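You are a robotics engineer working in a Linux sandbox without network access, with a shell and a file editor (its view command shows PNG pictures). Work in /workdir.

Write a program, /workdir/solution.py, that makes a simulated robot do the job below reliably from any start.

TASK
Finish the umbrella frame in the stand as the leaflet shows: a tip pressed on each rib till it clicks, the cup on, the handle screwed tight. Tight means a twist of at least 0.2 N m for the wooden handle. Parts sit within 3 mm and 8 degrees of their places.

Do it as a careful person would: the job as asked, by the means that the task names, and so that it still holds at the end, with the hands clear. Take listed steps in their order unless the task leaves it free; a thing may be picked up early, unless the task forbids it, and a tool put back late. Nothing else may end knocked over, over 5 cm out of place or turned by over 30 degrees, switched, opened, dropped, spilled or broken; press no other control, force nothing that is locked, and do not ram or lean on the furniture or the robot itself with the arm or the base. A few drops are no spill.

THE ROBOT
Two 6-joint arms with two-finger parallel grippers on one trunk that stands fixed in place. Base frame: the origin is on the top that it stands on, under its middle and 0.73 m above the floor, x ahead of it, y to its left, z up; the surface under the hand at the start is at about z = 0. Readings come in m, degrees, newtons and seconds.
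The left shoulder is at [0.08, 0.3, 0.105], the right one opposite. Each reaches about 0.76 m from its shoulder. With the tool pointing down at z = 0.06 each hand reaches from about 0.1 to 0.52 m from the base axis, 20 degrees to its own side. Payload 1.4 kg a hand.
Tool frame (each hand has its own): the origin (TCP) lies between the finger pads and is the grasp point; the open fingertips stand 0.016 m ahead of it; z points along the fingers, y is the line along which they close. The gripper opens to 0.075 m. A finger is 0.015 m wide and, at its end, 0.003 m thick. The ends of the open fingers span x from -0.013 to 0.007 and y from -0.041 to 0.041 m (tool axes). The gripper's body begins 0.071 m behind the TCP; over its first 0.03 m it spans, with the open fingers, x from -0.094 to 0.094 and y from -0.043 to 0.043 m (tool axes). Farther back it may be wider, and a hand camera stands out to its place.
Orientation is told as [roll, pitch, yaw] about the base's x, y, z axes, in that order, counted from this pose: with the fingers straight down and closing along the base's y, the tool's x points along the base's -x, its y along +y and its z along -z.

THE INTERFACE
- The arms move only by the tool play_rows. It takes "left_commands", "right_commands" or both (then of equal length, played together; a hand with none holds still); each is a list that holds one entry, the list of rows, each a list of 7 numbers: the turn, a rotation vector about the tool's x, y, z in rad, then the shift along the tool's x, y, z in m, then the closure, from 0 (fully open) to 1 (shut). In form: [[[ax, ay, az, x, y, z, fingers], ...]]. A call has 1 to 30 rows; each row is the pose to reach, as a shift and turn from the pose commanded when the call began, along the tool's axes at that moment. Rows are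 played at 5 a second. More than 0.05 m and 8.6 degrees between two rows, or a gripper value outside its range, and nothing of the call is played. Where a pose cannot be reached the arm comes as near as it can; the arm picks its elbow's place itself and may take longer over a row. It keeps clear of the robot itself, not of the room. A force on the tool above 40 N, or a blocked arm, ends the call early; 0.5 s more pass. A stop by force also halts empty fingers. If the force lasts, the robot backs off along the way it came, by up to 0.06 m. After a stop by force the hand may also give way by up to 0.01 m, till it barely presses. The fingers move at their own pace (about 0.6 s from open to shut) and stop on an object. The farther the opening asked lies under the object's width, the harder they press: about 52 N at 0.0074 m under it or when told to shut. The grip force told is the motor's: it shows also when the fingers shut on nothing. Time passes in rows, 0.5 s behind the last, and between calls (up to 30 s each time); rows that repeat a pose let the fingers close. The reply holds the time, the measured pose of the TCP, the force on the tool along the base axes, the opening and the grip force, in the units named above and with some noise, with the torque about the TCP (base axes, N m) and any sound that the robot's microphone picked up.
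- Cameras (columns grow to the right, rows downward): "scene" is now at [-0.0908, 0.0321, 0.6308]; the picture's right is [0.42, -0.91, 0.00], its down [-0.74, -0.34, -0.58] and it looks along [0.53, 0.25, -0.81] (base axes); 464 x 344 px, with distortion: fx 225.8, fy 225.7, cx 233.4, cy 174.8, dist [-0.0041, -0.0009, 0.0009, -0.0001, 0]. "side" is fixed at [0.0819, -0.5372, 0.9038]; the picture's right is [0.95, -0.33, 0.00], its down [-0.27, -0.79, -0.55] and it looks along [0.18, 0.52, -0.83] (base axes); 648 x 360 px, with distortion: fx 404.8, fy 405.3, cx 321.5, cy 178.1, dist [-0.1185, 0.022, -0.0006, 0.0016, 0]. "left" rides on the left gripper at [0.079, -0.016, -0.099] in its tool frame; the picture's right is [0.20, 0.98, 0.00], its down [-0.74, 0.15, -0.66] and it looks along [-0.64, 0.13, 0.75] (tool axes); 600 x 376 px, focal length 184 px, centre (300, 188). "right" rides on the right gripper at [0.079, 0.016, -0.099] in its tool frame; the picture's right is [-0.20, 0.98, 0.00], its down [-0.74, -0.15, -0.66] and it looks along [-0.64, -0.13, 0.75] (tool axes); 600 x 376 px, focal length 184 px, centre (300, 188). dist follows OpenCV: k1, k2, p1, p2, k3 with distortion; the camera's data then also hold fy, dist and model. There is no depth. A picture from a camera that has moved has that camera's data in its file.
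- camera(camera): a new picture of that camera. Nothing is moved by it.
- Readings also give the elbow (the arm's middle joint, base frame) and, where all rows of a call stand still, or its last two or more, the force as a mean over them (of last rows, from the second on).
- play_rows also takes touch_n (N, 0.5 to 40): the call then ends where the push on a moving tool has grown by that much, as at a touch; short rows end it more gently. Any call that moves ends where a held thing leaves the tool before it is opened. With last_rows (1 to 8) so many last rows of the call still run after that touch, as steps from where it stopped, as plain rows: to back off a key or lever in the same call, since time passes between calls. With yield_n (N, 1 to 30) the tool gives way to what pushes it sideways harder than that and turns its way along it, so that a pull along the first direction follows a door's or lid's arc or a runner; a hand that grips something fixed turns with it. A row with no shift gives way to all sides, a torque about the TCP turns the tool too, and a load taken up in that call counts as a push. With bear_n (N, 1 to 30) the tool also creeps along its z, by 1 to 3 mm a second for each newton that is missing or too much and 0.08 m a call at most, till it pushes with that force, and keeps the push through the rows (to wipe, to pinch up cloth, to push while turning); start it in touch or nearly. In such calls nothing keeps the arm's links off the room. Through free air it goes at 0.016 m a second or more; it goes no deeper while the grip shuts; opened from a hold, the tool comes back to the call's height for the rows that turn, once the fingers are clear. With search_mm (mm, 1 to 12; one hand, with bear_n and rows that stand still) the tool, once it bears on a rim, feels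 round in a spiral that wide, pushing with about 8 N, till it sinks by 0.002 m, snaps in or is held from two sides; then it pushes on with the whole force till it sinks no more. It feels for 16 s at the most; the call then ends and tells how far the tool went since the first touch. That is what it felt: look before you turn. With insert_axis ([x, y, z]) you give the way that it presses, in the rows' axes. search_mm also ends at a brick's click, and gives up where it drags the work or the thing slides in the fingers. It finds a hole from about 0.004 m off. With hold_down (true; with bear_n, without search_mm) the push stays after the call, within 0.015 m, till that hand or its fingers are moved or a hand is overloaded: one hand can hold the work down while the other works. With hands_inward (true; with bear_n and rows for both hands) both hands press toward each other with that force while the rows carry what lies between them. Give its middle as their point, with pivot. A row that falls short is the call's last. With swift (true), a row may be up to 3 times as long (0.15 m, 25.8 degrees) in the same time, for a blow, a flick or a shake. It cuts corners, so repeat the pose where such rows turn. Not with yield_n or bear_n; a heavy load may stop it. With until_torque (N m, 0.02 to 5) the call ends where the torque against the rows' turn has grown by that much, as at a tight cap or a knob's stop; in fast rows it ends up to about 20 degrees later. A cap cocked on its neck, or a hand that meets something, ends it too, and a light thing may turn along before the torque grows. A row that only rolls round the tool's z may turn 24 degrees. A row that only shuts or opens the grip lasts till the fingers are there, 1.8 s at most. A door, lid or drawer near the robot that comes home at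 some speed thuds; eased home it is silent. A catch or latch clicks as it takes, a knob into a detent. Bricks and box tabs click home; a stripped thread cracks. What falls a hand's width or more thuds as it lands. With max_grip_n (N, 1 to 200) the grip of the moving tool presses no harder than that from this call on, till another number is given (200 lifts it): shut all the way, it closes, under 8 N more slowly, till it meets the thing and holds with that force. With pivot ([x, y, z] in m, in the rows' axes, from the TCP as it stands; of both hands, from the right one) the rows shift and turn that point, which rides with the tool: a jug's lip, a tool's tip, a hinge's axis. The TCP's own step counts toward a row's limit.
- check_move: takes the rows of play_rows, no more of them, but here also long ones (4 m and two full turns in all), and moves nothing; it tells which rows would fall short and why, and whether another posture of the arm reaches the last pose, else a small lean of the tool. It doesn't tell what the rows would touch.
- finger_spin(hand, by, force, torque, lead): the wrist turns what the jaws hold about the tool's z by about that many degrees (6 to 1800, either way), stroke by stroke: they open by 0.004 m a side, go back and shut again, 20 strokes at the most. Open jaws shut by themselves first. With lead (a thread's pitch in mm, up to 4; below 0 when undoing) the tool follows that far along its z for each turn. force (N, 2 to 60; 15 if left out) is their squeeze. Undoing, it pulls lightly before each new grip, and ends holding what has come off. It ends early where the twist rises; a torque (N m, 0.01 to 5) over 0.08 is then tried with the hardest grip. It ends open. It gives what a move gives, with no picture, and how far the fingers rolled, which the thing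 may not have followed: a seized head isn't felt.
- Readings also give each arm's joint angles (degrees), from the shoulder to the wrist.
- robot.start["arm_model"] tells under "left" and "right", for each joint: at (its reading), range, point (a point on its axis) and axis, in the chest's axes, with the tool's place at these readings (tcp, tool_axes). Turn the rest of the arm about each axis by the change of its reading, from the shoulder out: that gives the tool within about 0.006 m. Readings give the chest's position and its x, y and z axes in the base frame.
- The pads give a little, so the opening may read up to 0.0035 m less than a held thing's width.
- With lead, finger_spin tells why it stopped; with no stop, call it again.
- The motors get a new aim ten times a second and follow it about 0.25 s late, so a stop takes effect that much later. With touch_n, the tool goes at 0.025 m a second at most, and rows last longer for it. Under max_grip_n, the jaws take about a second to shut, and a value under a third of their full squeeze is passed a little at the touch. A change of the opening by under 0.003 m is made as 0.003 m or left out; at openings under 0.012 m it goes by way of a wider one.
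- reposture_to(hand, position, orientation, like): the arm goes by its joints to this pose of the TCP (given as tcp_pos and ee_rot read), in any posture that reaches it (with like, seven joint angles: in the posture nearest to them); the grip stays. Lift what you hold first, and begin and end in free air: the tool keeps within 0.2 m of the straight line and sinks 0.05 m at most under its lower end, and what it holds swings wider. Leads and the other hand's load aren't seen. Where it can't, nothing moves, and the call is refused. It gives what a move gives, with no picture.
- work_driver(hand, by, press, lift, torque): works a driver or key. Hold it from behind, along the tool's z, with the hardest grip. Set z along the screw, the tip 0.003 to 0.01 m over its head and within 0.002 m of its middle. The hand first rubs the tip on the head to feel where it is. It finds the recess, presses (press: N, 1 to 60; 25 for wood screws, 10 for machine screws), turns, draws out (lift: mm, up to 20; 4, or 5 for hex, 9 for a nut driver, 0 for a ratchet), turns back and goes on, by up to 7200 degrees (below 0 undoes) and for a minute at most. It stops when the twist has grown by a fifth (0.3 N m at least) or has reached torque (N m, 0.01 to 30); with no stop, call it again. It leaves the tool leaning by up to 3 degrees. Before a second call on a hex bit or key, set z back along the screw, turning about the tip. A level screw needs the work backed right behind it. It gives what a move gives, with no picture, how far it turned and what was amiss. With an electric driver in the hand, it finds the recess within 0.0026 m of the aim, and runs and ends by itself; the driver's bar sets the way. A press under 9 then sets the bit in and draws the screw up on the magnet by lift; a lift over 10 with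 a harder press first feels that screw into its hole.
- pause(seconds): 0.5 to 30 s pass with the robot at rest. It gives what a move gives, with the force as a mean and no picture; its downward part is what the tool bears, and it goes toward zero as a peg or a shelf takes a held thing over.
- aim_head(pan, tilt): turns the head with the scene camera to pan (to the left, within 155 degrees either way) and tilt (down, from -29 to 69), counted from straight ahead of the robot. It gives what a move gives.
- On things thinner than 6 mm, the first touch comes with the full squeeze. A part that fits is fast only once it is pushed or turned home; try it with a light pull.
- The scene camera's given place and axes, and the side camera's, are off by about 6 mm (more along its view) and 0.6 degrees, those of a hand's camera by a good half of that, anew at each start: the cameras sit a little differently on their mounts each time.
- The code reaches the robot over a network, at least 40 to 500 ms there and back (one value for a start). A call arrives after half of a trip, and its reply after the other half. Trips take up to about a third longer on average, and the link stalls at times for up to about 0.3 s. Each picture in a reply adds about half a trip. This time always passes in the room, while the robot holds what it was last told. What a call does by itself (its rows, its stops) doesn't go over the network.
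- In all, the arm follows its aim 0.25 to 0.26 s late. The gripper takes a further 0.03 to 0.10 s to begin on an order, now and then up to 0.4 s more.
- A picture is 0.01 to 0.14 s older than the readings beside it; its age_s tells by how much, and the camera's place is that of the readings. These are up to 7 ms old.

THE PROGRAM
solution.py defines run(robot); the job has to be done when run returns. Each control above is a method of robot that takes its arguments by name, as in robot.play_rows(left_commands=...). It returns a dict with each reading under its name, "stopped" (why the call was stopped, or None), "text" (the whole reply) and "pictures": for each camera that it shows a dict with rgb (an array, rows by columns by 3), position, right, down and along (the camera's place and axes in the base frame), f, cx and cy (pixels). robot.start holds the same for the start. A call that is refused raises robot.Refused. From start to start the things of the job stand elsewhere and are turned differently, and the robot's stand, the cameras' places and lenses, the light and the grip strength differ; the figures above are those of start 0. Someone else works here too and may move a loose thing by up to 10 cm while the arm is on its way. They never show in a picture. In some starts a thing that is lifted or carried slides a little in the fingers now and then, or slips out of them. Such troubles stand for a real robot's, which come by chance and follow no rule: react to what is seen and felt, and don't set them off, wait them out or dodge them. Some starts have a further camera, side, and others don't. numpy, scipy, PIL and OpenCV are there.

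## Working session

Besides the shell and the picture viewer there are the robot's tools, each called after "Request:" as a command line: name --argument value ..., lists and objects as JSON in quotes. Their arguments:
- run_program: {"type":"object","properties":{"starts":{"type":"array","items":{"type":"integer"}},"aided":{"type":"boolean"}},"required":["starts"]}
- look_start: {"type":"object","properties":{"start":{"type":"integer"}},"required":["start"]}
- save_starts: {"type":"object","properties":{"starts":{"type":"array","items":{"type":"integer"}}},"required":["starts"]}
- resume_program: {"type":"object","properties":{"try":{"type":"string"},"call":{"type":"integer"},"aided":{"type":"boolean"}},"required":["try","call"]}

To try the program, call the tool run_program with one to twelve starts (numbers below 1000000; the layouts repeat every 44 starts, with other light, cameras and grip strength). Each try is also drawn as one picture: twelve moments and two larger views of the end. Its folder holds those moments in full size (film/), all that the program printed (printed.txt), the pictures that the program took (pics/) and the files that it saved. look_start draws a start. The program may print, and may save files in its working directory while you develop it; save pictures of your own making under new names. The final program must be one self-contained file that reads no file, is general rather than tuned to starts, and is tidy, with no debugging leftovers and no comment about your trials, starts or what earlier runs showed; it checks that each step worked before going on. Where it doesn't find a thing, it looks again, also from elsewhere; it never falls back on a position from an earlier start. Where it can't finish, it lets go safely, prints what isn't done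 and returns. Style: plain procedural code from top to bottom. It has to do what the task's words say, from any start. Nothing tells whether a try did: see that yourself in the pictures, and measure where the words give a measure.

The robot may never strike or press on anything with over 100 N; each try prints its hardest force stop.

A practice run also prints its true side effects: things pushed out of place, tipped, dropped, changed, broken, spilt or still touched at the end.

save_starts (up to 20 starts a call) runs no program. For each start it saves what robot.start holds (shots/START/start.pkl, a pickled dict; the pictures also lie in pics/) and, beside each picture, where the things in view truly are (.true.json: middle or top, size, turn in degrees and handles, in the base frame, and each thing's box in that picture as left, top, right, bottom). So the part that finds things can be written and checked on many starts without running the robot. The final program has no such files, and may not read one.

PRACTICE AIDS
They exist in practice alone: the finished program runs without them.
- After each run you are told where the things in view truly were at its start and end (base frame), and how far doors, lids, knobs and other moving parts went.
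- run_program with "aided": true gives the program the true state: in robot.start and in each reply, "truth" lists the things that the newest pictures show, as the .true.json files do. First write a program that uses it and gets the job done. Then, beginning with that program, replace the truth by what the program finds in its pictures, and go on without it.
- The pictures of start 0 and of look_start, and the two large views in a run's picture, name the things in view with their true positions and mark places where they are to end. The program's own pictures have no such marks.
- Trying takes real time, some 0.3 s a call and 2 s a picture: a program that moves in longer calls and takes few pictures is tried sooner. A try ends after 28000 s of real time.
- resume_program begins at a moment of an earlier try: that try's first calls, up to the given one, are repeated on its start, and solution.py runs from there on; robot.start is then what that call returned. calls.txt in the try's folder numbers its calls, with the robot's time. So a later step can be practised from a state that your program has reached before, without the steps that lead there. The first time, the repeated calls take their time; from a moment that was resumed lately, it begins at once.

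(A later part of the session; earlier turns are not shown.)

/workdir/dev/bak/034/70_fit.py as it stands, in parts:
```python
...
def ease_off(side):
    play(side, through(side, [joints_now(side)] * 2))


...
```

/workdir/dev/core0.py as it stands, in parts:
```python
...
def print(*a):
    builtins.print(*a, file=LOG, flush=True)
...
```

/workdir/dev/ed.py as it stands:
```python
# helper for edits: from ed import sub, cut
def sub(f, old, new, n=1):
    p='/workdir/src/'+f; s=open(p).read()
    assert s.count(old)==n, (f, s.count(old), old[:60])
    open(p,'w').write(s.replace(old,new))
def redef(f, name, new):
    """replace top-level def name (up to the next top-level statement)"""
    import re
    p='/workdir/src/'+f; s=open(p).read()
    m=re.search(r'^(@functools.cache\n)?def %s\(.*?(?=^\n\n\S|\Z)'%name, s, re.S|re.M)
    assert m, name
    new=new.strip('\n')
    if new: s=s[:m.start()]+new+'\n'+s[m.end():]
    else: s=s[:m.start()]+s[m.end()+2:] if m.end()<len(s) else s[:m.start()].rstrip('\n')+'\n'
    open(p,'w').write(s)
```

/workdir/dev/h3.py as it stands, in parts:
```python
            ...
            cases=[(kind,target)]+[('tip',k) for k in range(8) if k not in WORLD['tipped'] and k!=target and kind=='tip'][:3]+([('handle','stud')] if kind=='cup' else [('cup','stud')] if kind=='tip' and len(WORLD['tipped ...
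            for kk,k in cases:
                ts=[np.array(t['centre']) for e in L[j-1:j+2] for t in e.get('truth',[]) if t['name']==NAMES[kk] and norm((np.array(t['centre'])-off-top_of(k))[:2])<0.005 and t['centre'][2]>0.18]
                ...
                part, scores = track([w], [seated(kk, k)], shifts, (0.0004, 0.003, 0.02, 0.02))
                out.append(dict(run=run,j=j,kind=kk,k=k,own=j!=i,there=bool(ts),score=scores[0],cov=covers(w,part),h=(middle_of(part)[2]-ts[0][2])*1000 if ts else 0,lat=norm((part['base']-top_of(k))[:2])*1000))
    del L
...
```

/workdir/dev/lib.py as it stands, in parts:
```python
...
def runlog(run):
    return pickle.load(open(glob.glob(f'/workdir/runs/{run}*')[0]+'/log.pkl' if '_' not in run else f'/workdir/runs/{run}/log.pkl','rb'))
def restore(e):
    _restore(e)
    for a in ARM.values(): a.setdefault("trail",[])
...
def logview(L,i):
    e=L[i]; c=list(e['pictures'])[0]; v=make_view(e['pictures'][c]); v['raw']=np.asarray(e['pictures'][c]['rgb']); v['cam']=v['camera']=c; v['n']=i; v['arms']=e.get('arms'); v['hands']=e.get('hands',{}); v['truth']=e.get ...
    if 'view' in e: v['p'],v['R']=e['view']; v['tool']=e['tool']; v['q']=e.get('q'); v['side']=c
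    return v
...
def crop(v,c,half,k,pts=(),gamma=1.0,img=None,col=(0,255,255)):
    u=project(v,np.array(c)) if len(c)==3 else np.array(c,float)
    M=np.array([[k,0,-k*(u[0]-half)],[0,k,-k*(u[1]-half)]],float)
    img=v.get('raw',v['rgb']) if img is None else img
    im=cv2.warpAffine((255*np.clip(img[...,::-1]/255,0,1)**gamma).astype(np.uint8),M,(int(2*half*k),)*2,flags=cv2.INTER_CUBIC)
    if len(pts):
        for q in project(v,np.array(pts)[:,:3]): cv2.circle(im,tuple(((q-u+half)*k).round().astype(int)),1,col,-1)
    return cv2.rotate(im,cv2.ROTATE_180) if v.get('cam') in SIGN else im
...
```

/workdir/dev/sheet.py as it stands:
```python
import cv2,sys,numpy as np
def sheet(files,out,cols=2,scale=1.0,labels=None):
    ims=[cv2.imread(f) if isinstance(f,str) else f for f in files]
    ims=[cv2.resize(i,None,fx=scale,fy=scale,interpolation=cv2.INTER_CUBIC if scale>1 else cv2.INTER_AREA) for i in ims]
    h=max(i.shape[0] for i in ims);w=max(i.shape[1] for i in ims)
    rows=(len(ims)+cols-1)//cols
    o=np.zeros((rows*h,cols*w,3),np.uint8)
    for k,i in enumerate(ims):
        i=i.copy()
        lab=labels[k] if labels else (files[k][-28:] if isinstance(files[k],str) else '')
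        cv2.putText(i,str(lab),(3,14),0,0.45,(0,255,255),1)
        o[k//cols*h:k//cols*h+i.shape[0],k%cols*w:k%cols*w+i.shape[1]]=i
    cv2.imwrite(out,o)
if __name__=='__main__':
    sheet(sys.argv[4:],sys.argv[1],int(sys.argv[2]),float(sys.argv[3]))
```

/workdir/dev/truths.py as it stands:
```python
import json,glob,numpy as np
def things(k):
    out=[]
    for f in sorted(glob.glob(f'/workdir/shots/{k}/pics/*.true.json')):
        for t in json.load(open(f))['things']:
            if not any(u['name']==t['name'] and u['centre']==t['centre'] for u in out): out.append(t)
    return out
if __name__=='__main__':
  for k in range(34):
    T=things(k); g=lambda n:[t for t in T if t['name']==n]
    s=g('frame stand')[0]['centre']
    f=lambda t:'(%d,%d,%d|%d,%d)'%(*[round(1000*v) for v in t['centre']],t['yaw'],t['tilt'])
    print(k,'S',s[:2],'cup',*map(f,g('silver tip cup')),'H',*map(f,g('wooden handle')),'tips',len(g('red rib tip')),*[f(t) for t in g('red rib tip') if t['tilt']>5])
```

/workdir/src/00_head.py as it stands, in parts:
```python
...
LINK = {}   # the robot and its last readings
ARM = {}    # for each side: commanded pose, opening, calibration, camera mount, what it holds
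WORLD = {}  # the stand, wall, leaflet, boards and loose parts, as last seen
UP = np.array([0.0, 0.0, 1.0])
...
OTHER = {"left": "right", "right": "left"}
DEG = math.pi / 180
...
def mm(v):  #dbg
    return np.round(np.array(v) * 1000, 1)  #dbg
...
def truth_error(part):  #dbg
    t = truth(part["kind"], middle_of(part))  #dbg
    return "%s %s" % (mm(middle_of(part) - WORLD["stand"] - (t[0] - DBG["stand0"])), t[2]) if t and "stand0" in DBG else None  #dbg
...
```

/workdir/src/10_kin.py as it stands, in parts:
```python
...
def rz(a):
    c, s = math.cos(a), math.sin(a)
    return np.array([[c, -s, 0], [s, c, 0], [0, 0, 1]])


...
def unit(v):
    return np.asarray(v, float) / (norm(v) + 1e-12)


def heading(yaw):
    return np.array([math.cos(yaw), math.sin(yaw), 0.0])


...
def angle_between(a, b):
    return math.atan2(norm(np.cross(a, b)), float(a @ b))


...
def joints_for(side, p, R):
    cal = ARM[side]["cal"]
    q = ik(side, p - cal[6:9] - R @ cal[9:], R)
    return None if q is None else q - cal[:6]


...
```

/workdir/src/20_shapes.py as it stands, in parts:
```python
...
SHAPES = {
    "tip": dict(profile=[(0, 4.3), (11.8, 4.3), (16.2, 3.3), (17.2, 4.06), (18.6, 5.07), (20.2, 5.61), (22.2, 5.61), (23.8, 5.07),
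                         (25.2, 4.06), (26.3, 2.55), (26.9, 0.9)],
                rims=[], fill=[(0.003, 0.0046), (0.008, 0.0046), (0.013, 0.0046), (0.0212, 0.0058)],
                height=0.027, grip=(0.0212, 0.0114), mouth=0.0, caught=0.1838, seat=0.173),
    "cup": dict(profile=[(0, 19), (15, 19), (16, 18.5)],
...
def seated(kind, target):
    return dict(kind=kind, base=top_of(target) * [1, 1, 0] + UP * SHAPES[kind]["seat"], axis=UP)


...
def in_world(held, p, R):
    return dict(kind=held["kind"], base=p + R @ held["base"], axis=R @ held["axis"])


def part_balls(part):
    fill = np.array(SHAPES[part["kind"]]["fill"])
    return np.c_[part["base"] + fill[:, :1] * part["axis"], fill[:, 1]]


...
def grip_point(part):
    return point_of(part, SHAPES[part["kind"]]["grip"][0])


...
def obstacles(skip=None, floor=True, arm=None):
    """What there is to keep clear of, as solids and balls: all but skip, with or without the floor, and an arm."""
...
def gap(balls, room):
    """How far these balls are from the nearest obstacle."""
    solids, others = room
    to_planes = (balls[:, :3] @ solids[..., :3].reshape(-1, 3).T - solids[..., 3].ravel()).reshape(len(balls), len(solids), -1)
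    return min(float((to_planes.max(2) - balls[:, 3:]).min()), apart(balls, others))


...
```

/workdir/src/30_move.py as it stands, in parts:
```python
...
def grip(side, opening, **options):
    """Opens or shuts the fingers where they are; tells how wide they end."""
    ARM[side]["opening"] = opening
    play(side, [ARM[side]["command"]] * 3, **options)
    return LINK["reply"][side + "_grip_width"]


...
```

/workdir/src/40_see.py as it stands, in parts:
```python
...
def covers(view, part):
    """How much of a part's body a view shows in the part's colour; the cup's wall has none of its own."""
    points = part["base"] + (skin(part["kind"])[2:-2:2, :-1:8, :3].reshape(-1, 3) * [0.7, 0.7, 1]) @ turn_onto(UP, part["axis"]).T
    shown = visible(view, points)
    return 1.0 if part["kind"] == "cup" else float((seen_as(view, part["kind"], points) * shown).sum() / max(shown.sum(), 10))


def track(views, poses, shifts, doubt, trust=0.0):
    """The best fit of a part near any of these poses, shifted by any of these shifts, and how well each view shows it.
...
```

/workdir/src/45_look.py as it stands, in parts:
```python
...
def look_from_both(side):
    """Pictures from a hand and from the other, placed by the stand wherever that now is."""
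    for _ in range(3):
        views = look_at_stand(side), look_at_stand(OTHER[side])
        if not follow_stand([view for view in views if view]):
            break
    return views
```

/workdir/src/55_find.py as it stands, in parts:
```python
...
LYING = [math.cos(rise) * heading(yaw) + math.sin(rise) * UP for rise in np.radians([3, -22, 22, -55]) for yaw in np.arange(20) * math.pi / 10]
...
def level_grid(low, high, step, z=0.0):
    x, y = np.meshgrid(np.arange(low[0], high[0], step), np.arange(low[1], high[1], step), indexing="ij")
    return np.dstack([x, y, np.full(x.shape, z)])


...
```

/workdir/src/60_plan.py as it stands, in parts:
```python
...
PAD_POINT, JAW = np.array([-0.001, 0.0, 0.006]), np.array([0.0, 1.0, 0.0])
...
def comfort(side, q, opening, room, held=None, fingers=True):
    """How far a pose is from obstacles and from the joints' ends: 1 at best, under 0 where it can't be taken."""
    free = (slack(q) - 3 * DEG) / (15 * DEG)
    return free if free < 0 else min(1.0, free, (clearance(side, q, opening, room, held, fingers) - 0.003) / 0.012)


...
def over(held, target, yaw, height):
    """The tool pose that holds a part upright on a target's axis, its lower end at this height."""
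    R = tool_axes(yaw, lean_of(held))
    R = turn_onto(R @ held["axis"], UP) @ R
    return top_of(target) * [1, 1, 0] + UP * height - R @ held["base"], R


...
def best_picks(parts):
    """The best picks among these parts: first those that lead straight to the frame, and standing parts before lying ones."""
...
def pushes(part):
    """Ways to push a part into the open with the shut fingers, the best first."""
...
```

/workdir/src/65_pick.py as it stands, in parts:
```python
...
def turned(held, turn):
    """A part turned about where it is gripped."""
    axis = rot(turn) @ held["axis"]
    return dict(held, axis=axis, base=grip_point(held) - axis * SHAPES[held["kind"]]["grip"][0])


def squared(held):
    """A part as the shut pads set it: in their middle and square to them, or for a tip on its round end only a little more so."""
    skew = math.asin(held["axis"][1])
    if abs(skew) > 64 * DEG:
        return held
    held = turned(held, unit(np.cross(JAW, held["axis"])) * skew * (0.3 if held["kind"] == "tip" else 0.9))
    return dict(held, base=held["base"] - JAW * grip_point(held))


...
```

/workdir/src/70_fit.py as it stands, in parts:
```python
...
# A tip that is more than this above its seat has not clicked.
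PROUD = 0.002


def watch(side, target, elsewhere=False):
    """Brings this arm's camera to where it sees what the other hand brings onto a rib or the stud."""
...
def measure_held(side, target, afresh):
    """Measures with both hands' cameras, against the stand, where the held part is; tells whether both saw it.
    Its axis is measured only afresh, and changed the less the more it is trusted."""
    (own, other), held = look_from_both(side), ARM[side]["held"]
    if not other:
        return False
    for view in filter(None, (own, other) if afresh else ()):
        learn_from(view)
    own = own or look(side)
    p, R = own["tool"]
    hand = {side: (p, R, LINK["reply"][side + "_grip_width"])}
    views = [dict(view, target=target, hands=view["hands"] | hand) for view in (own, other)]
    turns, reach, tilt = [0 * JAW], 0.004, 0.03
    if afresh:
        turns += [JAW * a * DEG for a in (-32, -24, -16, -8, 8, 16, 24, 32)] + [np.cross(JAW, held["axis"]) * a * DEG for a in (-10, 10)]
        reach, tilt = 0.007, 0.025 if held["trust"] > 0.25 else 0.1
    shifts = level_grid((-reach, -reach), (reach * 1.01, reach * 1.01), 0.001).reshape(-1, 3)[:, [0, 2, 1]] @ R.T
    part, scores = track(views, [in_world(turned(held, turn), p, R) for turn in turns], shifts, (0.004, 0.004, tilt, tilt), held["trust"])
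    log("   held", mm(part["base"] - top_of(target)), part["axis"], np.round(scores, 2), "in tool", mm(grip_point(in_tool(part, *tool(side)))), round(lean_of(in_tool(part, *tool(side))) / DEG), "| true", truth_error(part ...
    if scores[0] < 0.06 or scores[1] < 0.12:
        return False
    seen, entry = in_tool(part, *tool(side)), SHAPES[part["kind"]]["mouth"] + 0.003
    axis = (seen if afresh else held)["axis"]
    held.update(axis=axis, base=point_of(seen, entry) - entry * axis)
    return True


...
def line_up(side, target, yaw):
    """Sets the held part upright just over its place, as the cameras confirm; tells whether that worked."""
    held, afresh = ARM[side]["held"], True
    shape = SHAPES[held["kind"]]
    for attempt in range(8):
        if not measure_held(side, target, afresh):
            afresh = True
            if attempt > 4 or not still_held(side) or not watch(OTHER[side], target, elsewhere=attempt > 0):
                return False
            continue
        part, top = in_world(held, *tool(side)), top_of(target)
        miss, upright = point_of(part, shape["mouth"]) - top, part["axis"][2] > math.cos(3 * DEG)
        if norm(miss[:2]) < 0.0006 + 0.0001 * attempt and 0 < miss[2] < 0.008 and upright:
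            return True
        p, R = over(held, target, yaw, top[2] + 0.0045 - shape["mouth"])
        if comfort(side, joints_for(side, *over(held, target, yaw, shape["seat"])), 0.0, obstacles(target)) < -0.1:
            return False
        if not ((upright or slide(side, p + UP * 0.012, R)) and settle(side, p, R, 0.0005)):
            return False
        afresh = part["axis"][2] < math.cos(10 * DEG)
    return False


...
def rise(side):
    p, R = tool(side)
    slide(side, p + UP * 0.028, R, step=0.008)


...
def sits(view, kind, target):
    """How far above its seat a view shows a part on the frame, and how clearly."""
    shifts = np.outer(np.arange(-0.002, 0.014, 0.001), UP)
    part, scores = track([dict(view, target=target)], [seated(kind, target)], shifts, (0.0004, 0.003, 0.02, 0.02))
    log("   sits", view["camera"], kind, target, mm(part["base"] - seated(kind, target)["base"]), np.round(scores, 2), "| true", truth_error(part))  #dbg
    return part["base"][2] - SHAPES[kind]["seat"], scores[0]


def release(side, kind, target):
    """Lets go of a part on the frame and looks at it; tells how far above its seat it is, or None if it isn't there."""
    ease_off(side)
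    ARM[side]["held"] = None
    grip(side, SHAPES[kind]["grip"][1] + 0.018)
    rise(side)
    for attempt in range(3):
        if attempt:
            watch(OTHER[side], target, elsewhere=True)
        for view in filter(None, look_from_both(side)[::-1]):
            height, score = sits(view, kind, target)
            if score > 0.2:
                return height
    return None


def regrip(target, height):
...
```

```bash
cd /workdir/dev && sed -i 's/cov=covers(w,part)/cov=covers(w,part) if kk!="cup" else shows(w,part)/; s/^            for kk,k in cases:/            for kk,k in [c for c in cases if c[0]=="cup"]:/' h3.py && export OMP_NUM_THREADS=1 OPENBLAS_NUM_THREADS=1
(python3 h3.py h3c.pkl 050_start74 050_start73 043_start26 050_start69 049_start60 048_start46 049_start57 049_start61 050_start76 050_start72 050_start71 049_start55 049_start59 048_start47) > h1a.out 2>&1 &
(python3 h3.py h3d.pkl 048_start48 049_start58 049_start62 050_start64 043_start75 049_start53 049_start56 050_start68 050_start63 050_start66 049_start54 048_start49 048_start50 048_start51) > h1b.out 2>&1; wait; cat h1a.out h1b.out; python3 - <<'E'
import pickle,numpy as np
r=pickle.load(open('h3c.pkl','rb'))+pickle.load(open('h3d.pkl','rb'))
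for own in (0,1):
    for there in (1,0):
      x=[a for a in r if a['there']==there and a['own']==own]
      if x: print('own' if own else 'other','there' if there else 'bare',len(x),'score',np.percentile([a['score'] for a in x],[0,3,10,50,90,97,100]).round(2),'cov',np.percentile([a['cov'] for a in x],[0,3,10,50,90,97,100]).round(2))
for there in (1,0):
    d={}
    for a in r:
        if a['there']==there: d.setdefault((a['run'],a['j']+a['own']),[]).append(a['score'])
    print(there,np.sort([np.mean(v) for v in d.values() if len(v)==2]).round(2))
r=pickle.load(open('h3a.pkl','rb'))+pickle.load(open('h3b.pkl','rb'))
for there in (1,0):
    d={}
    for a in r:
        if a['there']==there and a['kind']!='cup': d.setdefault((a['run'],a['j']+a['own'],a['kind'],a['k']),[]).append(a['score']*a['cov'])
    m=np.sort([np.mean(v) for v in d.values() if len(v)==2]).round(2); print(there,m[:12] if there else m[-12:])
E
```

```text
other there 28 score [0.28 0.28 0.3  0.39 0.46 0.48 0.49] cov [0.3  0.47 0.59 0.92 1.   1.   1.  ]
other bare 64 score [0.08 0.09 0.1  0.18 0.28 0.33 0.4 ] cov [0.   0.   0.12 0.66 0.89 0.98 1.  ]
own there 28 score [0.28 0.28 0.33 0.39 0.47 0.5  0.5 ] cov [0.73 0.84 0.9  0.93 1.   1.   1.  ]
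own bare 65 score [0.03 0.04 0.07 0.13 0.24 0.28 0.34] cov [0.01 0.08 0.2  0.73 1.   1.   1.  ]
1 [0.29 0.31 0.34 0.34 0.36 0.36 0.36 0.36 0.37 0.37 0.38 0.38 0.38 0.38
 0.38 0.38 0.4  0.4  0.4  0.41 0.41 0.41 0.43 0.43 0.44 0.44 0.44 0.45]
0 [0.08 0.08 0.08 0.09 0.09 0.1  0.1  0.1  0.11 0.11 0.11 0.11 0.12 0.12
 0.12 0.12 0.13 0.13 0.13 0.14 0.14 0.14 0.14 0.15 0.15 0.15 0.15 0.15
 0.15 0.16 0.16 0.16 0.16 0.17 0.17 0.17 0.17 0.17 0.17 0.17 0.18 0.18
 0.19 0.19 0.19 0.19 0.19 0.2  0.2  0.2  0.2  0.2  0.2  0.2  0.2  0.2
 0.21 0.21 0.21 0.22 0.25 0.26 0.27 0.28]
1 [0.13 0.3  0.31 0.32 0.32 0.33 0.33 0.34 0.36 0.37 0.38 0.38]
0 [0.05 0.05 0.05 0.05 0.05 0.06 0.06 0.08 0.09 0.12 0.12 0.18]
```

```bash
cd /workdir/dev && python3 - <<'E'
import sys; sys.path.insert(0,'/workdir/dev')
from ed import sub, redef
F='70_fit.py'
sub(F,'''PROUD = 0.002
''','''PROUD = 0.002
# The turns about the jaw's line and across it that a part may have made between the pads.
PIVOTS = [(0, 0)] + [(s * a, 0) for a in (8, 16, 24, 32, 42, 52, 64, 76, 88) for s in (-1, 1)] + [(0, a) for a in (-20, -10, 10, 20)]
''')
sub(F,'''    Its axis is measured only afresh, and changed the less the more it is trusted."""''','''    Its axis is renewed only afresh or where it has clearly turned, and changed the less the more it is trusted."""''')
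sub(F,'''    turns, reach, tilt = [0 * JAW], 0.004, 0.03
    if afresh:
        turns += [JAW * a * DEG for a in (-32, -24, -16, -8, 8, 16, 24, 32)] + [np.cross(JAW, held["axis"]) * a * DEG for a in (-10, 10)]
        reach, tilt = 0.007, 0.025 if held["trust"] > 0.25 else 0.1
    shifts = level_grid((-reach, -reach), (reach * 1.01, reach * 1.01), 0.001).reshape(-1, 3)[:, [0, 2, 1]] @ R.T
    part, scores = track(views, [in_world(turned(held, turn), p, R) for turn in turns], shifts, (0.004, 0.004, tilt, tilt), held["trust"])
''','''    poses = [in_world(turned(centred(held), (JAW * a + np.cross(JAW, held["axis"]) * b) * DEG), p, R) for a, b in PIVOTS]
    shifts = level_grid((-0.007, -0.007), (0.0071, 0.0071), 0.001).reshape(-1, 3)[:, [0, 2, 1]] @ R.T
    tilt = 0.025 if held["trust"] > 0.25 else 0.1
    part, scores = track(views, poses, shifts, (0.004, 0.004, tilt, tilt), held["trust"])
''')
sub(F,'''    axis = (seen if afresh else held)["axis"]
''','''    axis = (seen if afresh or angle_between(seen["axis"], held["axis"]) > 13 * DEG else held)["axis"]
''')
sub(F,'''        if comfort(side, joints_for(side, *over(held, target, yaw, shape["seat"])), 0.0, obstacles(target)) < -0.1:
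''','''        seat = joints_for(side, *over(held, target, yaw, shape["seat"]))
        if angle_between(part["axis"], UP) > 35 * DEG or comfort(side, seat, 0.0, obstacles(target)) < -0.1:
''')
sub(F,'''    shifts = np.outer(np.arange(-0.002, 0.014, 0.001), UP)
    part, scores = track([dict(view, target=target)], [seated(kind, target)], shifts, (0.0004, 0.003, 0.02, 0.02))
''','''    view, shifts = dict(view, target=target), np.outer(np.arange(-0.002, 0.014, 0.001), UP)
    part, scores = track([view], [seated(kind, target)], shifts, (0.0004, 0.003, 0.02, 0.02))
''')
sub(F,'''np.round(scores, 2), "| true", truth_error(part))  #dbg
    return part["base"][2] - SHAPES[kind]["seat"], scores[0]''','''np.round(scores, 2), round(covers(view, part), 2), "| true", truth_error(part))  #dbg
    return part["base"][2] - SHAPES[kind]["seat"], scores[0] * covers(view, part)''')
redef(F,'release','''def release(side, kind, target):
    """Lets go of a part on the frame and looks at it; tells how far above its seat it is, or None if it isn't there.
    One that has left the fingers by itself has to show more clearly."""
    need = 0.2 if ARM[side]["held"] else 0.28
    ease_off(side)
    ARM[side]["held"] = None
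    grip(side, SHAPES[kind]["grip"][1] + 0.018)
    rise(side)
    for attempt in range(3):
        if attempt:
            watch(OTHER[side], target, elsewhere=True)
        fits = [sits(view, kind, target) for view in look_from_both(side)[::-1] if view]
        if fits and np.mean([clear for _, clear in fits]) > need:
            return next(height for height, clear in fits if clear > need)
    return None
''')
sub('65_pick.py','''    held = turned(held, unit(np.cross(JAW, held["axis"])) * skew * (0.3 if held["kind"] == "tip" else 0.9))
    return dict(held, base=held["base"] - JAW * grip_point(held))
''','''    return centred(turned(held, unit(np.cross(JAW, held["axis"])) * skew * (0.3 if held["kind"] == "tip" else 0.9)))
''')
sub('65_pick.py','''def squared(held):''','''def centred(held):
    return dict(held, base=held["base"] - JAW * grip_point(held))


def squared(held):''')
E
cat > f1.py <<'E'
# tips on the stand's foot: which have a pick or a push
exec(open('/workdir/dev/lib.py').read())
def log(*a): pass
import time
L=runlog('050_start65'); e=L[640]; reply=next(x for x in L[640::-1] if 'left_tcp_pos' in x); del L
restore(e); LINK['reply']=reply
rng=np.random.default_rng(int(sys.argv[1])); st0=WORLD['stand'].copy(); W0=pickle.dumps(WORLD); res=[]
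for n in range(int(sys.argv[2])):
    WORLD.update(pickle.loads(W0)); WORLD['installs']={}; WORLD['failed']=[]
    d=np.array([rng.choice([0.237,0.287,0.337,0.337,0.387,0.387]),rng.choice([-0.13,-0.08,-0.03,-0.03,0.02,0.07,0.12]),0])-st0
    if n==0: d=0*d
    WORLD['stand']=st0+d; WORLD['wall']+=d[0]; WORLD['leaflet']=(WORLD['leaflet'][0]+d,WORLD['leaflet'][1])
    for b in WORLD['boards']: b['centre']=b['centre']+d
    while True:
        r,a,yaw=math.sqrt(rng.uniform(0.022**2,0.066**2)),rng.uniform(-math.pi,math.pi),rng.uniform(0,2*math.pi)
        if n==0: r,a,yaw=0.0513,0.117,-161*DEG
        axis=LYING[0]@rz(-yaw); mid=WORLD['stand']+r*heading(a)+UP*0.0193
        part=dict(kind='tip',axis=axis,base=mid-axis*0.0135,score=0.7); WORLD['parts']=[part]
        if n==0 or gap(part_balls(part),obstacles(part,floor=False))>-0.002: break
    t=time.time(); pk=best_picks([part]); t1=time.time(); ps=pushes(part)
    res.append((bool(pk),bool(ps)))
    print(n,WORLD['stand'][:2].round(2),'r',round(r*1000),'a',round(a/DEG),'picks',len(pk),round(pk[0]['merit'],2) if pk else '', 'pushes',len(ps),(ps[0]['side'],round(ps[0]['merit'],2),mm(ps[0]['last']-ps[0]['first']),round(angle_between(ps[0]['R'][:,2],-UP)/DEG)) if ps else '',round(t1-t),round(time.time()-t1),flush=True)
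res=np.array(res); print(res.mean(0),res.any(1).mean())
E
OMP_NUM_THREADS=1 python3 f1.py 1 30
```

```text
0 [0.34 0.02] r 51 a 7 picks 0  pushes 0  1 1
1 [ 0.29 -0.03] r 46 a 118 picks 0  pushes 0  1 1
2 [ 0.34 -0.03] r 42 a 104 picks 0  pushes 0  1 1
3 [ 0.24 -0.03] r 32 a -35 picks 0  pushes 0  1 1
4 [ 0.34 -0.08] r 65 a 166 picks 1 0.16 pushes 20 ('left', np.float64(0.73), array([ 0., 60.,  0.]), 43) 1 1
5 [ 0.29 -0.03] r 39 a -122 picks 0  pushes 0  1 1
6 [ 0.34 -0.03] r 31 a 44 picks 0  pushes 0  1 1
7 [0.34 0.02] r 64 a -166 picks 1 0.04 pushes 16 ('right', np.float64(0.77), array([-52., -30.,   0.]), 57) 1 1
8 [ 0.39 -0.03] r 27 a 51 picks 0  pushes 0  1 1
9 [0.29 0.02] r 39 a 122 picks 1 0.19 pushes 0  1 1
10 [ 0.39 -0.03] r 58 a -127 picks 0  pushes 13 ('right', np.float64(0.59), array([-52., -30.,   0.]), 57) 1 1
11 [0.24 0.02] r 59 a -111 picks 0  pushes 9 ('right', np.float64(0.34), array([ 52., -30.,   0.]), 43) 1 1
12 [ 0.34 -0.08] r 62 a -10 picks 0  pushes 0  1 1
13 [ 0.39 -0.13] r 55 a 79 picks 0  pushes 3 ('left', np.float64(0.07), array([-52.,  30.,   0.]), 57) 1 1
14 [ 0.39 -0.08] r 36 a 50 picks 0  pushes 1 ('left', np.float64(-0.02), array([-60.,   0.,   0.]), 57) 1 1
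15 [0.39 0.12] r 33 a -6 picks 0  pushes 0  1 1
16 [ 0.39 -0.03] r 53 a -171 picks 0  pushes 6 ('left', np.float64(-0.02), array([30., 52.,  0.]), 57) 1 1
17 [0.34 0.12] r 61 a 139 picks 1 0.13 pushes 7 ('right', np.float64(0.45), array([ 0., 60.,  0.]), 57) 1 1
18 [ 0.29 -0.08] r 59 a -104 picks 0  pushes 5 ('right', np.float64(0.14), array([-60.,   0.,   0.]), 43) 1 1
19 [ 0.29 -0.13] r 61 a -121 picks 0  pushes 6 ('right', np.float64(-0.02), array([ 52., -30.,   0.]), 43) 1 1
20 [ 0.39 -0.03] r 56 a -116 picks 0  pushes 13 ('right', np.float64(0.38), array([-60.,   0.,   0.]), 57) 1 1
21 [ 0.34 -0.13] r 39 a -28 picks 0  pushes 0  1 1
22 [0.34 0.02] r 44 a 81 picks 0  pushes 0  1 1
23 [ 0.24 -0.03] r 62 a 48 picks 0  pushes 7 ('left', np.float64(0.38), array([-52.,  30.,   0.]), 43) 1 1
24 [ 0.29 -0.03] r 51 a -109 picks 0  pushes 2 ('left', np.float64(0.02), array([ 52., -30.,   0.]), 57) 1 1
25 [ 0.24 -0.08] r 38 a -154 picks 0  pushes 0  1 1
26 [0.39 0.07] r 56 a -134 picks 0  pushes 12 ('left', np.float64(0.7), array([-30.,  52.,   0.]), 57) 1 1
27 [ 0.24 -0.03] r 55 a -16 picks 0  pushes 0  1 1
28 [0.34 0.07] r 57 a -49 picks 0  pushes 1 ('right', np.float64(-0.07), array([-30., -52.,   0.]), 57) 1 1
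29 [ 0.34 -0.03] r 41 a -67 picks 0  pushes 0  1 1
[0.1333 0.5   ] 0.5333333333333333
```

```bash
cd /workdir/dev && python3 - <<'E'
exec(open('/workdir/dev/lib.py').read())
L=runlog('050_start65'); ims=[]
for i in (640,458,390):
    v=logview(L,i); restore(L[i]); s=WORLD['stand']
    u=unit(np.cross(UP,v['p']-s))
    pts=[s+UP*z+sg*u*(0.014+0.35*z) for z in np.arange(0.014,0.156,0.006) for sg in (-1,1)]
    ims.append(crop(v,s+UP*0.07,75,2.8,pts,gamma=0.7))
cv2.imwrite('a.png',np.hstack(ims))
E
```

```text
(no output)
```

View /workdir/dev/a.png

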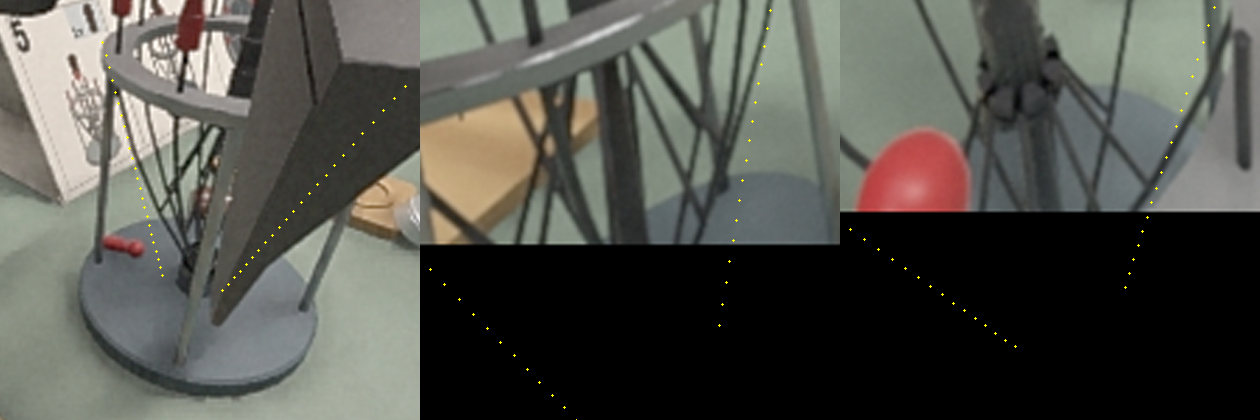

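```bash
cd /workdir; wc -l src/*; cat src/20_shapes.py
```

```text
    62 src/00_head.py
   171 src/10_kin.py
   205 src/20_shapes.py
   248 src/30_move.py
   284 src/40_see.py
    88 src/45_look.py
    69 src/50_begin.py
   243 src/55_find.py
   134 src/58_survey.py
   235 src/60_plan.py
   156 src/65_pick.py
   246 src/70_fit.py
    79 src/80_screw.py
    78 src/90_run.py
  2298 total


# ---------------------------------------------------------------- the things' shapes

# The stand, about the middle of its foot.
FOOT_R, FOOT_H = 0.072, 0.014
RING_OUT, RING_IN, RING_TOP, RING_BOTTOM = 0.0667, 0.0528, 0.1567, 0.1512
RIB_CIRCLE, RIB_R, RIB_TOP = 0.06, 0.0013, 0.185
POST_CIRCLE, POST_R = 0.063, 0.0028
SHAFT_R, STUD_TOP = 0.0037, 0.21

# The parts are turned bodies. Heights count along the axis from the end that goes onto the frame.
# profile: (height, radius) in mm; rims: height, radius and the way the end faces; fill: balls (height, radius) that fill it;
# grip: height and width where the fingers take it; mouth: where its hole begins.
# On the frame, a part that is lower than caught has its rib or the stud in the hole, and at seat it is home.
SHAPES = {
    "tip": dict(profile=[(0, 4.3), (11.8, 4.3), (16.2, 3.3), (17.2, 4.06), (18.6, 5.07), (20.2, 5.61), (22.2, 5.61), (23.8, 5.07),
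                         (25.2, 4.06), (26.3, 2.55), (26.9, 0.9)],
                rims=[], fill=[(0.003, 0.0046), (0.008, 0.0046), (0.013, 0.0046), (0.0212, 0.0058)],
                height=0.027, grip=(0.0212, 0.0114), mouth=0.0, caught=0.1838, seat=0.173),
    "cup": dict(profile=[(0, 19), (15, 19), (16, 18.5)],
                rims=[(0.016, 0.0187, 1), (0.016, 0.0039, 1)], fill=[(0.008, 0.02)],
                height=0.016, grip=(0.009, 0.038), mouth=0.015, caught=0.182, seat=0.1785),
    "handle": dict(profile=[(0, 13.2), (20, 13.2), (28, 13.7), (36, 14.8), (44, 15.7), (50, 15.9), (55.5, 15.3), (62, 10.9)],
                   rims=[(0.0, 0.0132, -1), (0.0, 0.0044, -1), (0.062, 0.0109, 1)],
                   fill=[(0.01, 0.0138), (0.018, 0.0138), (0.027, 0.014), (0.037, 0.0152), (0.047, 0.016)],
                   height=0.062, grip=(0.046, 0.0315), mouth=0.0, caught=0.203, seat=0.1945),
}
BOARD_SIZES, BOARD_TOP = ((0.2, 0.12), (0.15, 0.08)), 0.012
LEAFLET_WIDTH, LEAFLET_DEPTH, LEAFLET_HEIGHT, LEAFLET_LEAN = 0.42, 0.2, 0.268, 26 * DEG


def finger_balls():
    """Balls (x, y beyond the pad, z, radius) that fill a finger, in tool axes."""
    balls = []
    for z, thick in ((0.0145, 0.003), (0.009, 0.0036), (0.002, 0.0046), (-0.006, 0.006), (-0.015, 0.008),
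                     (-0.026, 0.013), (-0.04, 0.02), (-0.055, 0.024)):
        front, back = 0.0065 - thick / 2, -0.002 - (0.0145 - z) * 1.02 + 0.6 * (thick - 0.003) * (z > -0.05)
        balls += [(x, thick / 2, z, thick / 2) for x in np.linspace(front, back, 2 + int((front - back) / 0.013))]
    return np.array(balls)


FINGER = finger_balls()
PALM = np.array([(x, y, -0.074, 0.017) for x in (-0.081, -0.044, -0.007) for y in (-0.035, 0, 0.035)]
                + [(-0.044, 0, z, 0.036) for z in (-0.105, -0.135, -0.17)]
                + [(x, 0.016 * x / 0.08, -0.113 + 0.07 * x, 0.009) for x in (0.0, 0.016, 0.032, 0.048, 0.064)]
                + [(0.087, y, -0.106, 0.018) for y in (0.008, 0.024)])
FINGER_BALLS, HAND_BALLS = 2 * len(FINGER), 2 * len(FINGER) + len(PALM)
BODY = np.array([(-0.005 - 0.2 * z, 0, z, 0.05) for z in np.arange(0.08, 0.66, 0.035)] + [(0, 0, 0.0, 0.056)]
                + [(BASE_X, s * BASE_Y, SHOULDER_Z, 0.035) for s in (-1, 1)]
                + [(BASE_X, s * BASE_Y, z, 0.037) for s in (-1, 1) for z in (0.008, 0.03, 0.052)])
PLATES = [dict(centre=arm_base(side), yaw=0.0, size=(0.072, 0.2), top=0.003) for side in SIGN]
RING = np.array([(*(RIB_CIRCLE * heading(a) + UP * 0.154), 0.008) for a in np.arange(40) * math.pi / 20])


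def rib_spot(k):
    return RIB_CIRCLE * heading(WORLD["turn"] + k * math.pi / 4)


def post_spots():
    return [POST_CIRCLE * heading(WORLD["turn"] + (k + 0.25) * math.pi / 2) for k in range(4)]


def top_of(target):
    """The upper end of the stud, or of the rib with this number."""
    return WORLD["stand"] + (UP * STUD_TOP if target == "stud" else rib_spot(target) + UP * RIB_TOP)


def seated(kind, target):
    return dict(kind=kind, base=top_of(target) * [1, 1, 0] + UP * SHAPES[kind]["seat"], axis=UP)


def in_tool(part, p, R):
    return dict(kind=part["kind"], base=(part["base"] - p) @ R, axis=part["axis"] @ R)


def in_world(held, p, R):
    return dict(kind=held["kind"], base=p + R @ held["base"], axis=R @ held["axis"])


def part_balls(part):
    fill = np.array(SHAPES[part["kind"]]["fill"])
    return np.c_[part["base"] + fill[:, :1] * part["axis"], fill[:, 1]]


def point_of(part, height):
    return part["base"] + height * part["axis"]


def middle_of(part):
    return point_of(part, SHAPES[part["kind"]]["height"] / 2)


def grip_point(part):
    return point_of(part, SHAPES[part["kind"]]["grip"][0])


def fingers_at(p, R, opening):
    finger = FINGER + [0, opening / 2, 0, 0]
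    both = np.vstack([finger, finger * [1, -1, 1, 1]])
    return np.c_[p + both[:, :3] @ R.T, both[:, 3]]


def arm_balls(side, q, opening, held=None):
    """Balls (x, y, z, radius) that fill an arm: the fingers, the hand, the links, and last what it holds."""
    cal = ARM[side]["cal"]
    shoulder, elbow, wrist, cross, fifth, tcp, R = chain(side, q + cal[:6])
    tcp = tcp + cal[6:9] + R @ cal[9:]
    knuckle = elbow - 0.06 * (rz(-SIGN[side] * q[0]) @ ry(q[1] + q[2]))[:, 0]
    t = np.linspace(0, 1, 6)[:, None]
    links = np.vstack([cross - 0.062 * fifth, (wrist + cross) / 2, wrist + t * (knuckle - wrist), elbow + t * (shoulder - elbow)])
    balls = [fingers_at(tcp, R, opening), np.c_[tcp + PALM[:, :3] * [1, -SIGN[side], 1] @ R.T, PALM[:, 3]],
             np.c_[links + cal[6:9], np.full(len(links), 0.048)]]
    return np.vstack(balls + ([part_balls(in_world(held, tcp, R))] if held else []))


def solid(normals, points):
    """A convex solid as 14 planes (outward normal, offset)."""
    planes = [np.r_[n, n @ p] for n, p in zip(normals, points)]
    return np.array(planes + planes[:1] * (14 - len(planes)))


def block(centre, yaw, length, width, top):
    a, b = heading(yaw), heading(yaw + math.pi / 2)
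    return solid([a, -a, b, -b, UP], [centre + a * length / 2, centre - a * length / 2, centre + b * width / 2, centre - b * width / 2, UP * top])


def cone(centre, radius, flare, top):
    sides = [heading(k * 2 * math.pi / 13) for k in range(13)]
    return solid([unit(n - flare * UP) for n in sides] + [UP], [centre + radius * n for n in sides] + [UP * top])


def leaflet_axes(yaw):
    """The directions of the leaflet's lower edge and of its sides, if it leans toward this heading."""
    return heading(yaw - math.pi / 2), heading(yaw) * math.sin(LEAFLET_LEAN) + UP * math.cos(LEAFLET_LEAN)


def leaflet_solid():
    corner, yaw = WORLD["leaflet"]
    back, (along, rising) = heading(yaw), leaflet_axes(yaw)
    return solid([np.cross(along, rising), back, -along, along, UP],
                 [corner, corner + back * LEAFLET_DEPTH, corner, corner + along * LEAFLET_WIDTH, UP * LEAFLET_HEIGHT])


def support_under(points, margin=0.0):
    """The height of the table, a board, an arm's plate or the stand's foot under points or within a margin of them."""
    height = FOOT_H * (np.linalg.norm((points - WORLD["stand"])[..., :2], axis=-1) < FOOT_R + margin)
    for board in WORLD["boards"] + PLATES:
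        local = (points - board["centre"]) @ rz(board["yaw"])
        height = np.maximum(height, board["top"] * ((np.abs(local[..., :2]) - np.array(board["size"]) / 2).max(-1) < margin))
    return height


def frame_balls(skip=None):
    """The ribs, the stud and what is already on them; skip names a rib's number or "stud"."""
    balls = [np.array([(*(top_of(k) - UP * d), 0.002) for d in (0.002, 0.008, 0.014, 0.02)]) for k in range(8) if k != skip]
    balls += [part_balls(seated("tip", k)) for k in WORLD["tipped"] if k != skip]
    if skip != "stud":
        balls.append([(*(WORLD["stand"] + UP * z), r) for z, r in ((0.166, 0.008), (0.183, 0.009), (0.196, 0.005), (0.206, 0.005))])
        balls += [part_balls(seated(kind, "stud")) for kind in WORLD["on stud"]]
    return np.vstack(balls)


def board_pegs(board):
    if board["size"] == BOARD_SIZES[0]:
        spots = [(x, y, 0.018, 0.002) for x in (-0.075, -0.025, 0.025, 0.075) for y in (-0.03, 0.03)]
    else:
        spots = [(0.04, 0.0, 0.019, 0.006)]
    return np.array([(*(board["centre"] + rz(board["yaw"]) @ s[:3]), s[3]) for s in spots])


def obstacles(skip=None, floor=True, arm=None):
    """What there is to keep clear of, as solids and balls: all but skip, with or without the floor, and an arm."""
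    stand = WORLD["stand"]
    solids = [cone(stand, 0.014, 0.35, RING_TOP), leaflet_solid(), solid([heading(math.pi)], [heading(0) * WORLD["wall"]])]
    posts = [(*(spot + UP * z), 0.004) for spot in post_spots() for z in np.arange(0.02, 0.15, 0.011)]
    balls = [np.vstack([RING, posts]) + np.r_[stand, 0], frame_balls(skip), *map(board_pegs, WORLD["boards"])]
    balls += [part_balls(part) for part in WORLD["parts"] if part is not skip]
    if floor:
        solids += [solid([UP], [0 * UP]), cone(stand, FOOT_R, 0.0, FOOT_H)]
        solids += [block(b["centre"], b["yaw"], *b["size"], b["top"]) for b in WORLD["boards"] + PLATES]
    if arm:
        whole = arm_balls(arm, joints_now(arm), ARM[arm]["opening"], ARM[arm]["held"])
        balls.append(np.vstack([whole[:FINGER_BALLS:4], whole[FINGER_BALLS:]]) + [0, 0, 0, 0.012])
    return np.array(solids), np.vstack(balls)


def apart(balls, others):
    return float((cdist(balls[:, :3], others[:, :3]) - others[:, 3] - balls[:, 3:]).min())


def gap(balls, room):
    """How far these balls are from the nearest obstacle."""
    solids, others = room
    to_planes = (balls[:, :3] @ solids[..., :3].reshape(-1, 3).T - solids[..., 3].ravel()).reshape(len(balls), len(solids), -1)
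    return min(float((to_planes.max(2) - balls[:, 3:]).min()), apart(balls, others))


def clearance(side, q, opening, room, held=None, fingers=True):
    """How far an arm is from the room; the robot keeps its hands well off its own body, so that distance counts for less."""
    balls = arm_balls(side, q, opening, held)
    own = min(apart(balls[FINGER_BALLS:HAND_BALLS + 8], BODY), apart(balls[:FINGER_BALLS], BODY[:-6]),
              apart(balls[:HAND_BALLS], balls[HAND_BALLS + 8:HAND_BALLS + 14]) + 0.013)
    return min(gap(np.delete(balls, [HAND_BALLS + 12, HAND_BALLS + 13], 0)[0 if fingers else FINGER_BALLS:], room), own / 2.5,
               apart(balls[:FINGER_BALLS], BODY[-6:]))
```

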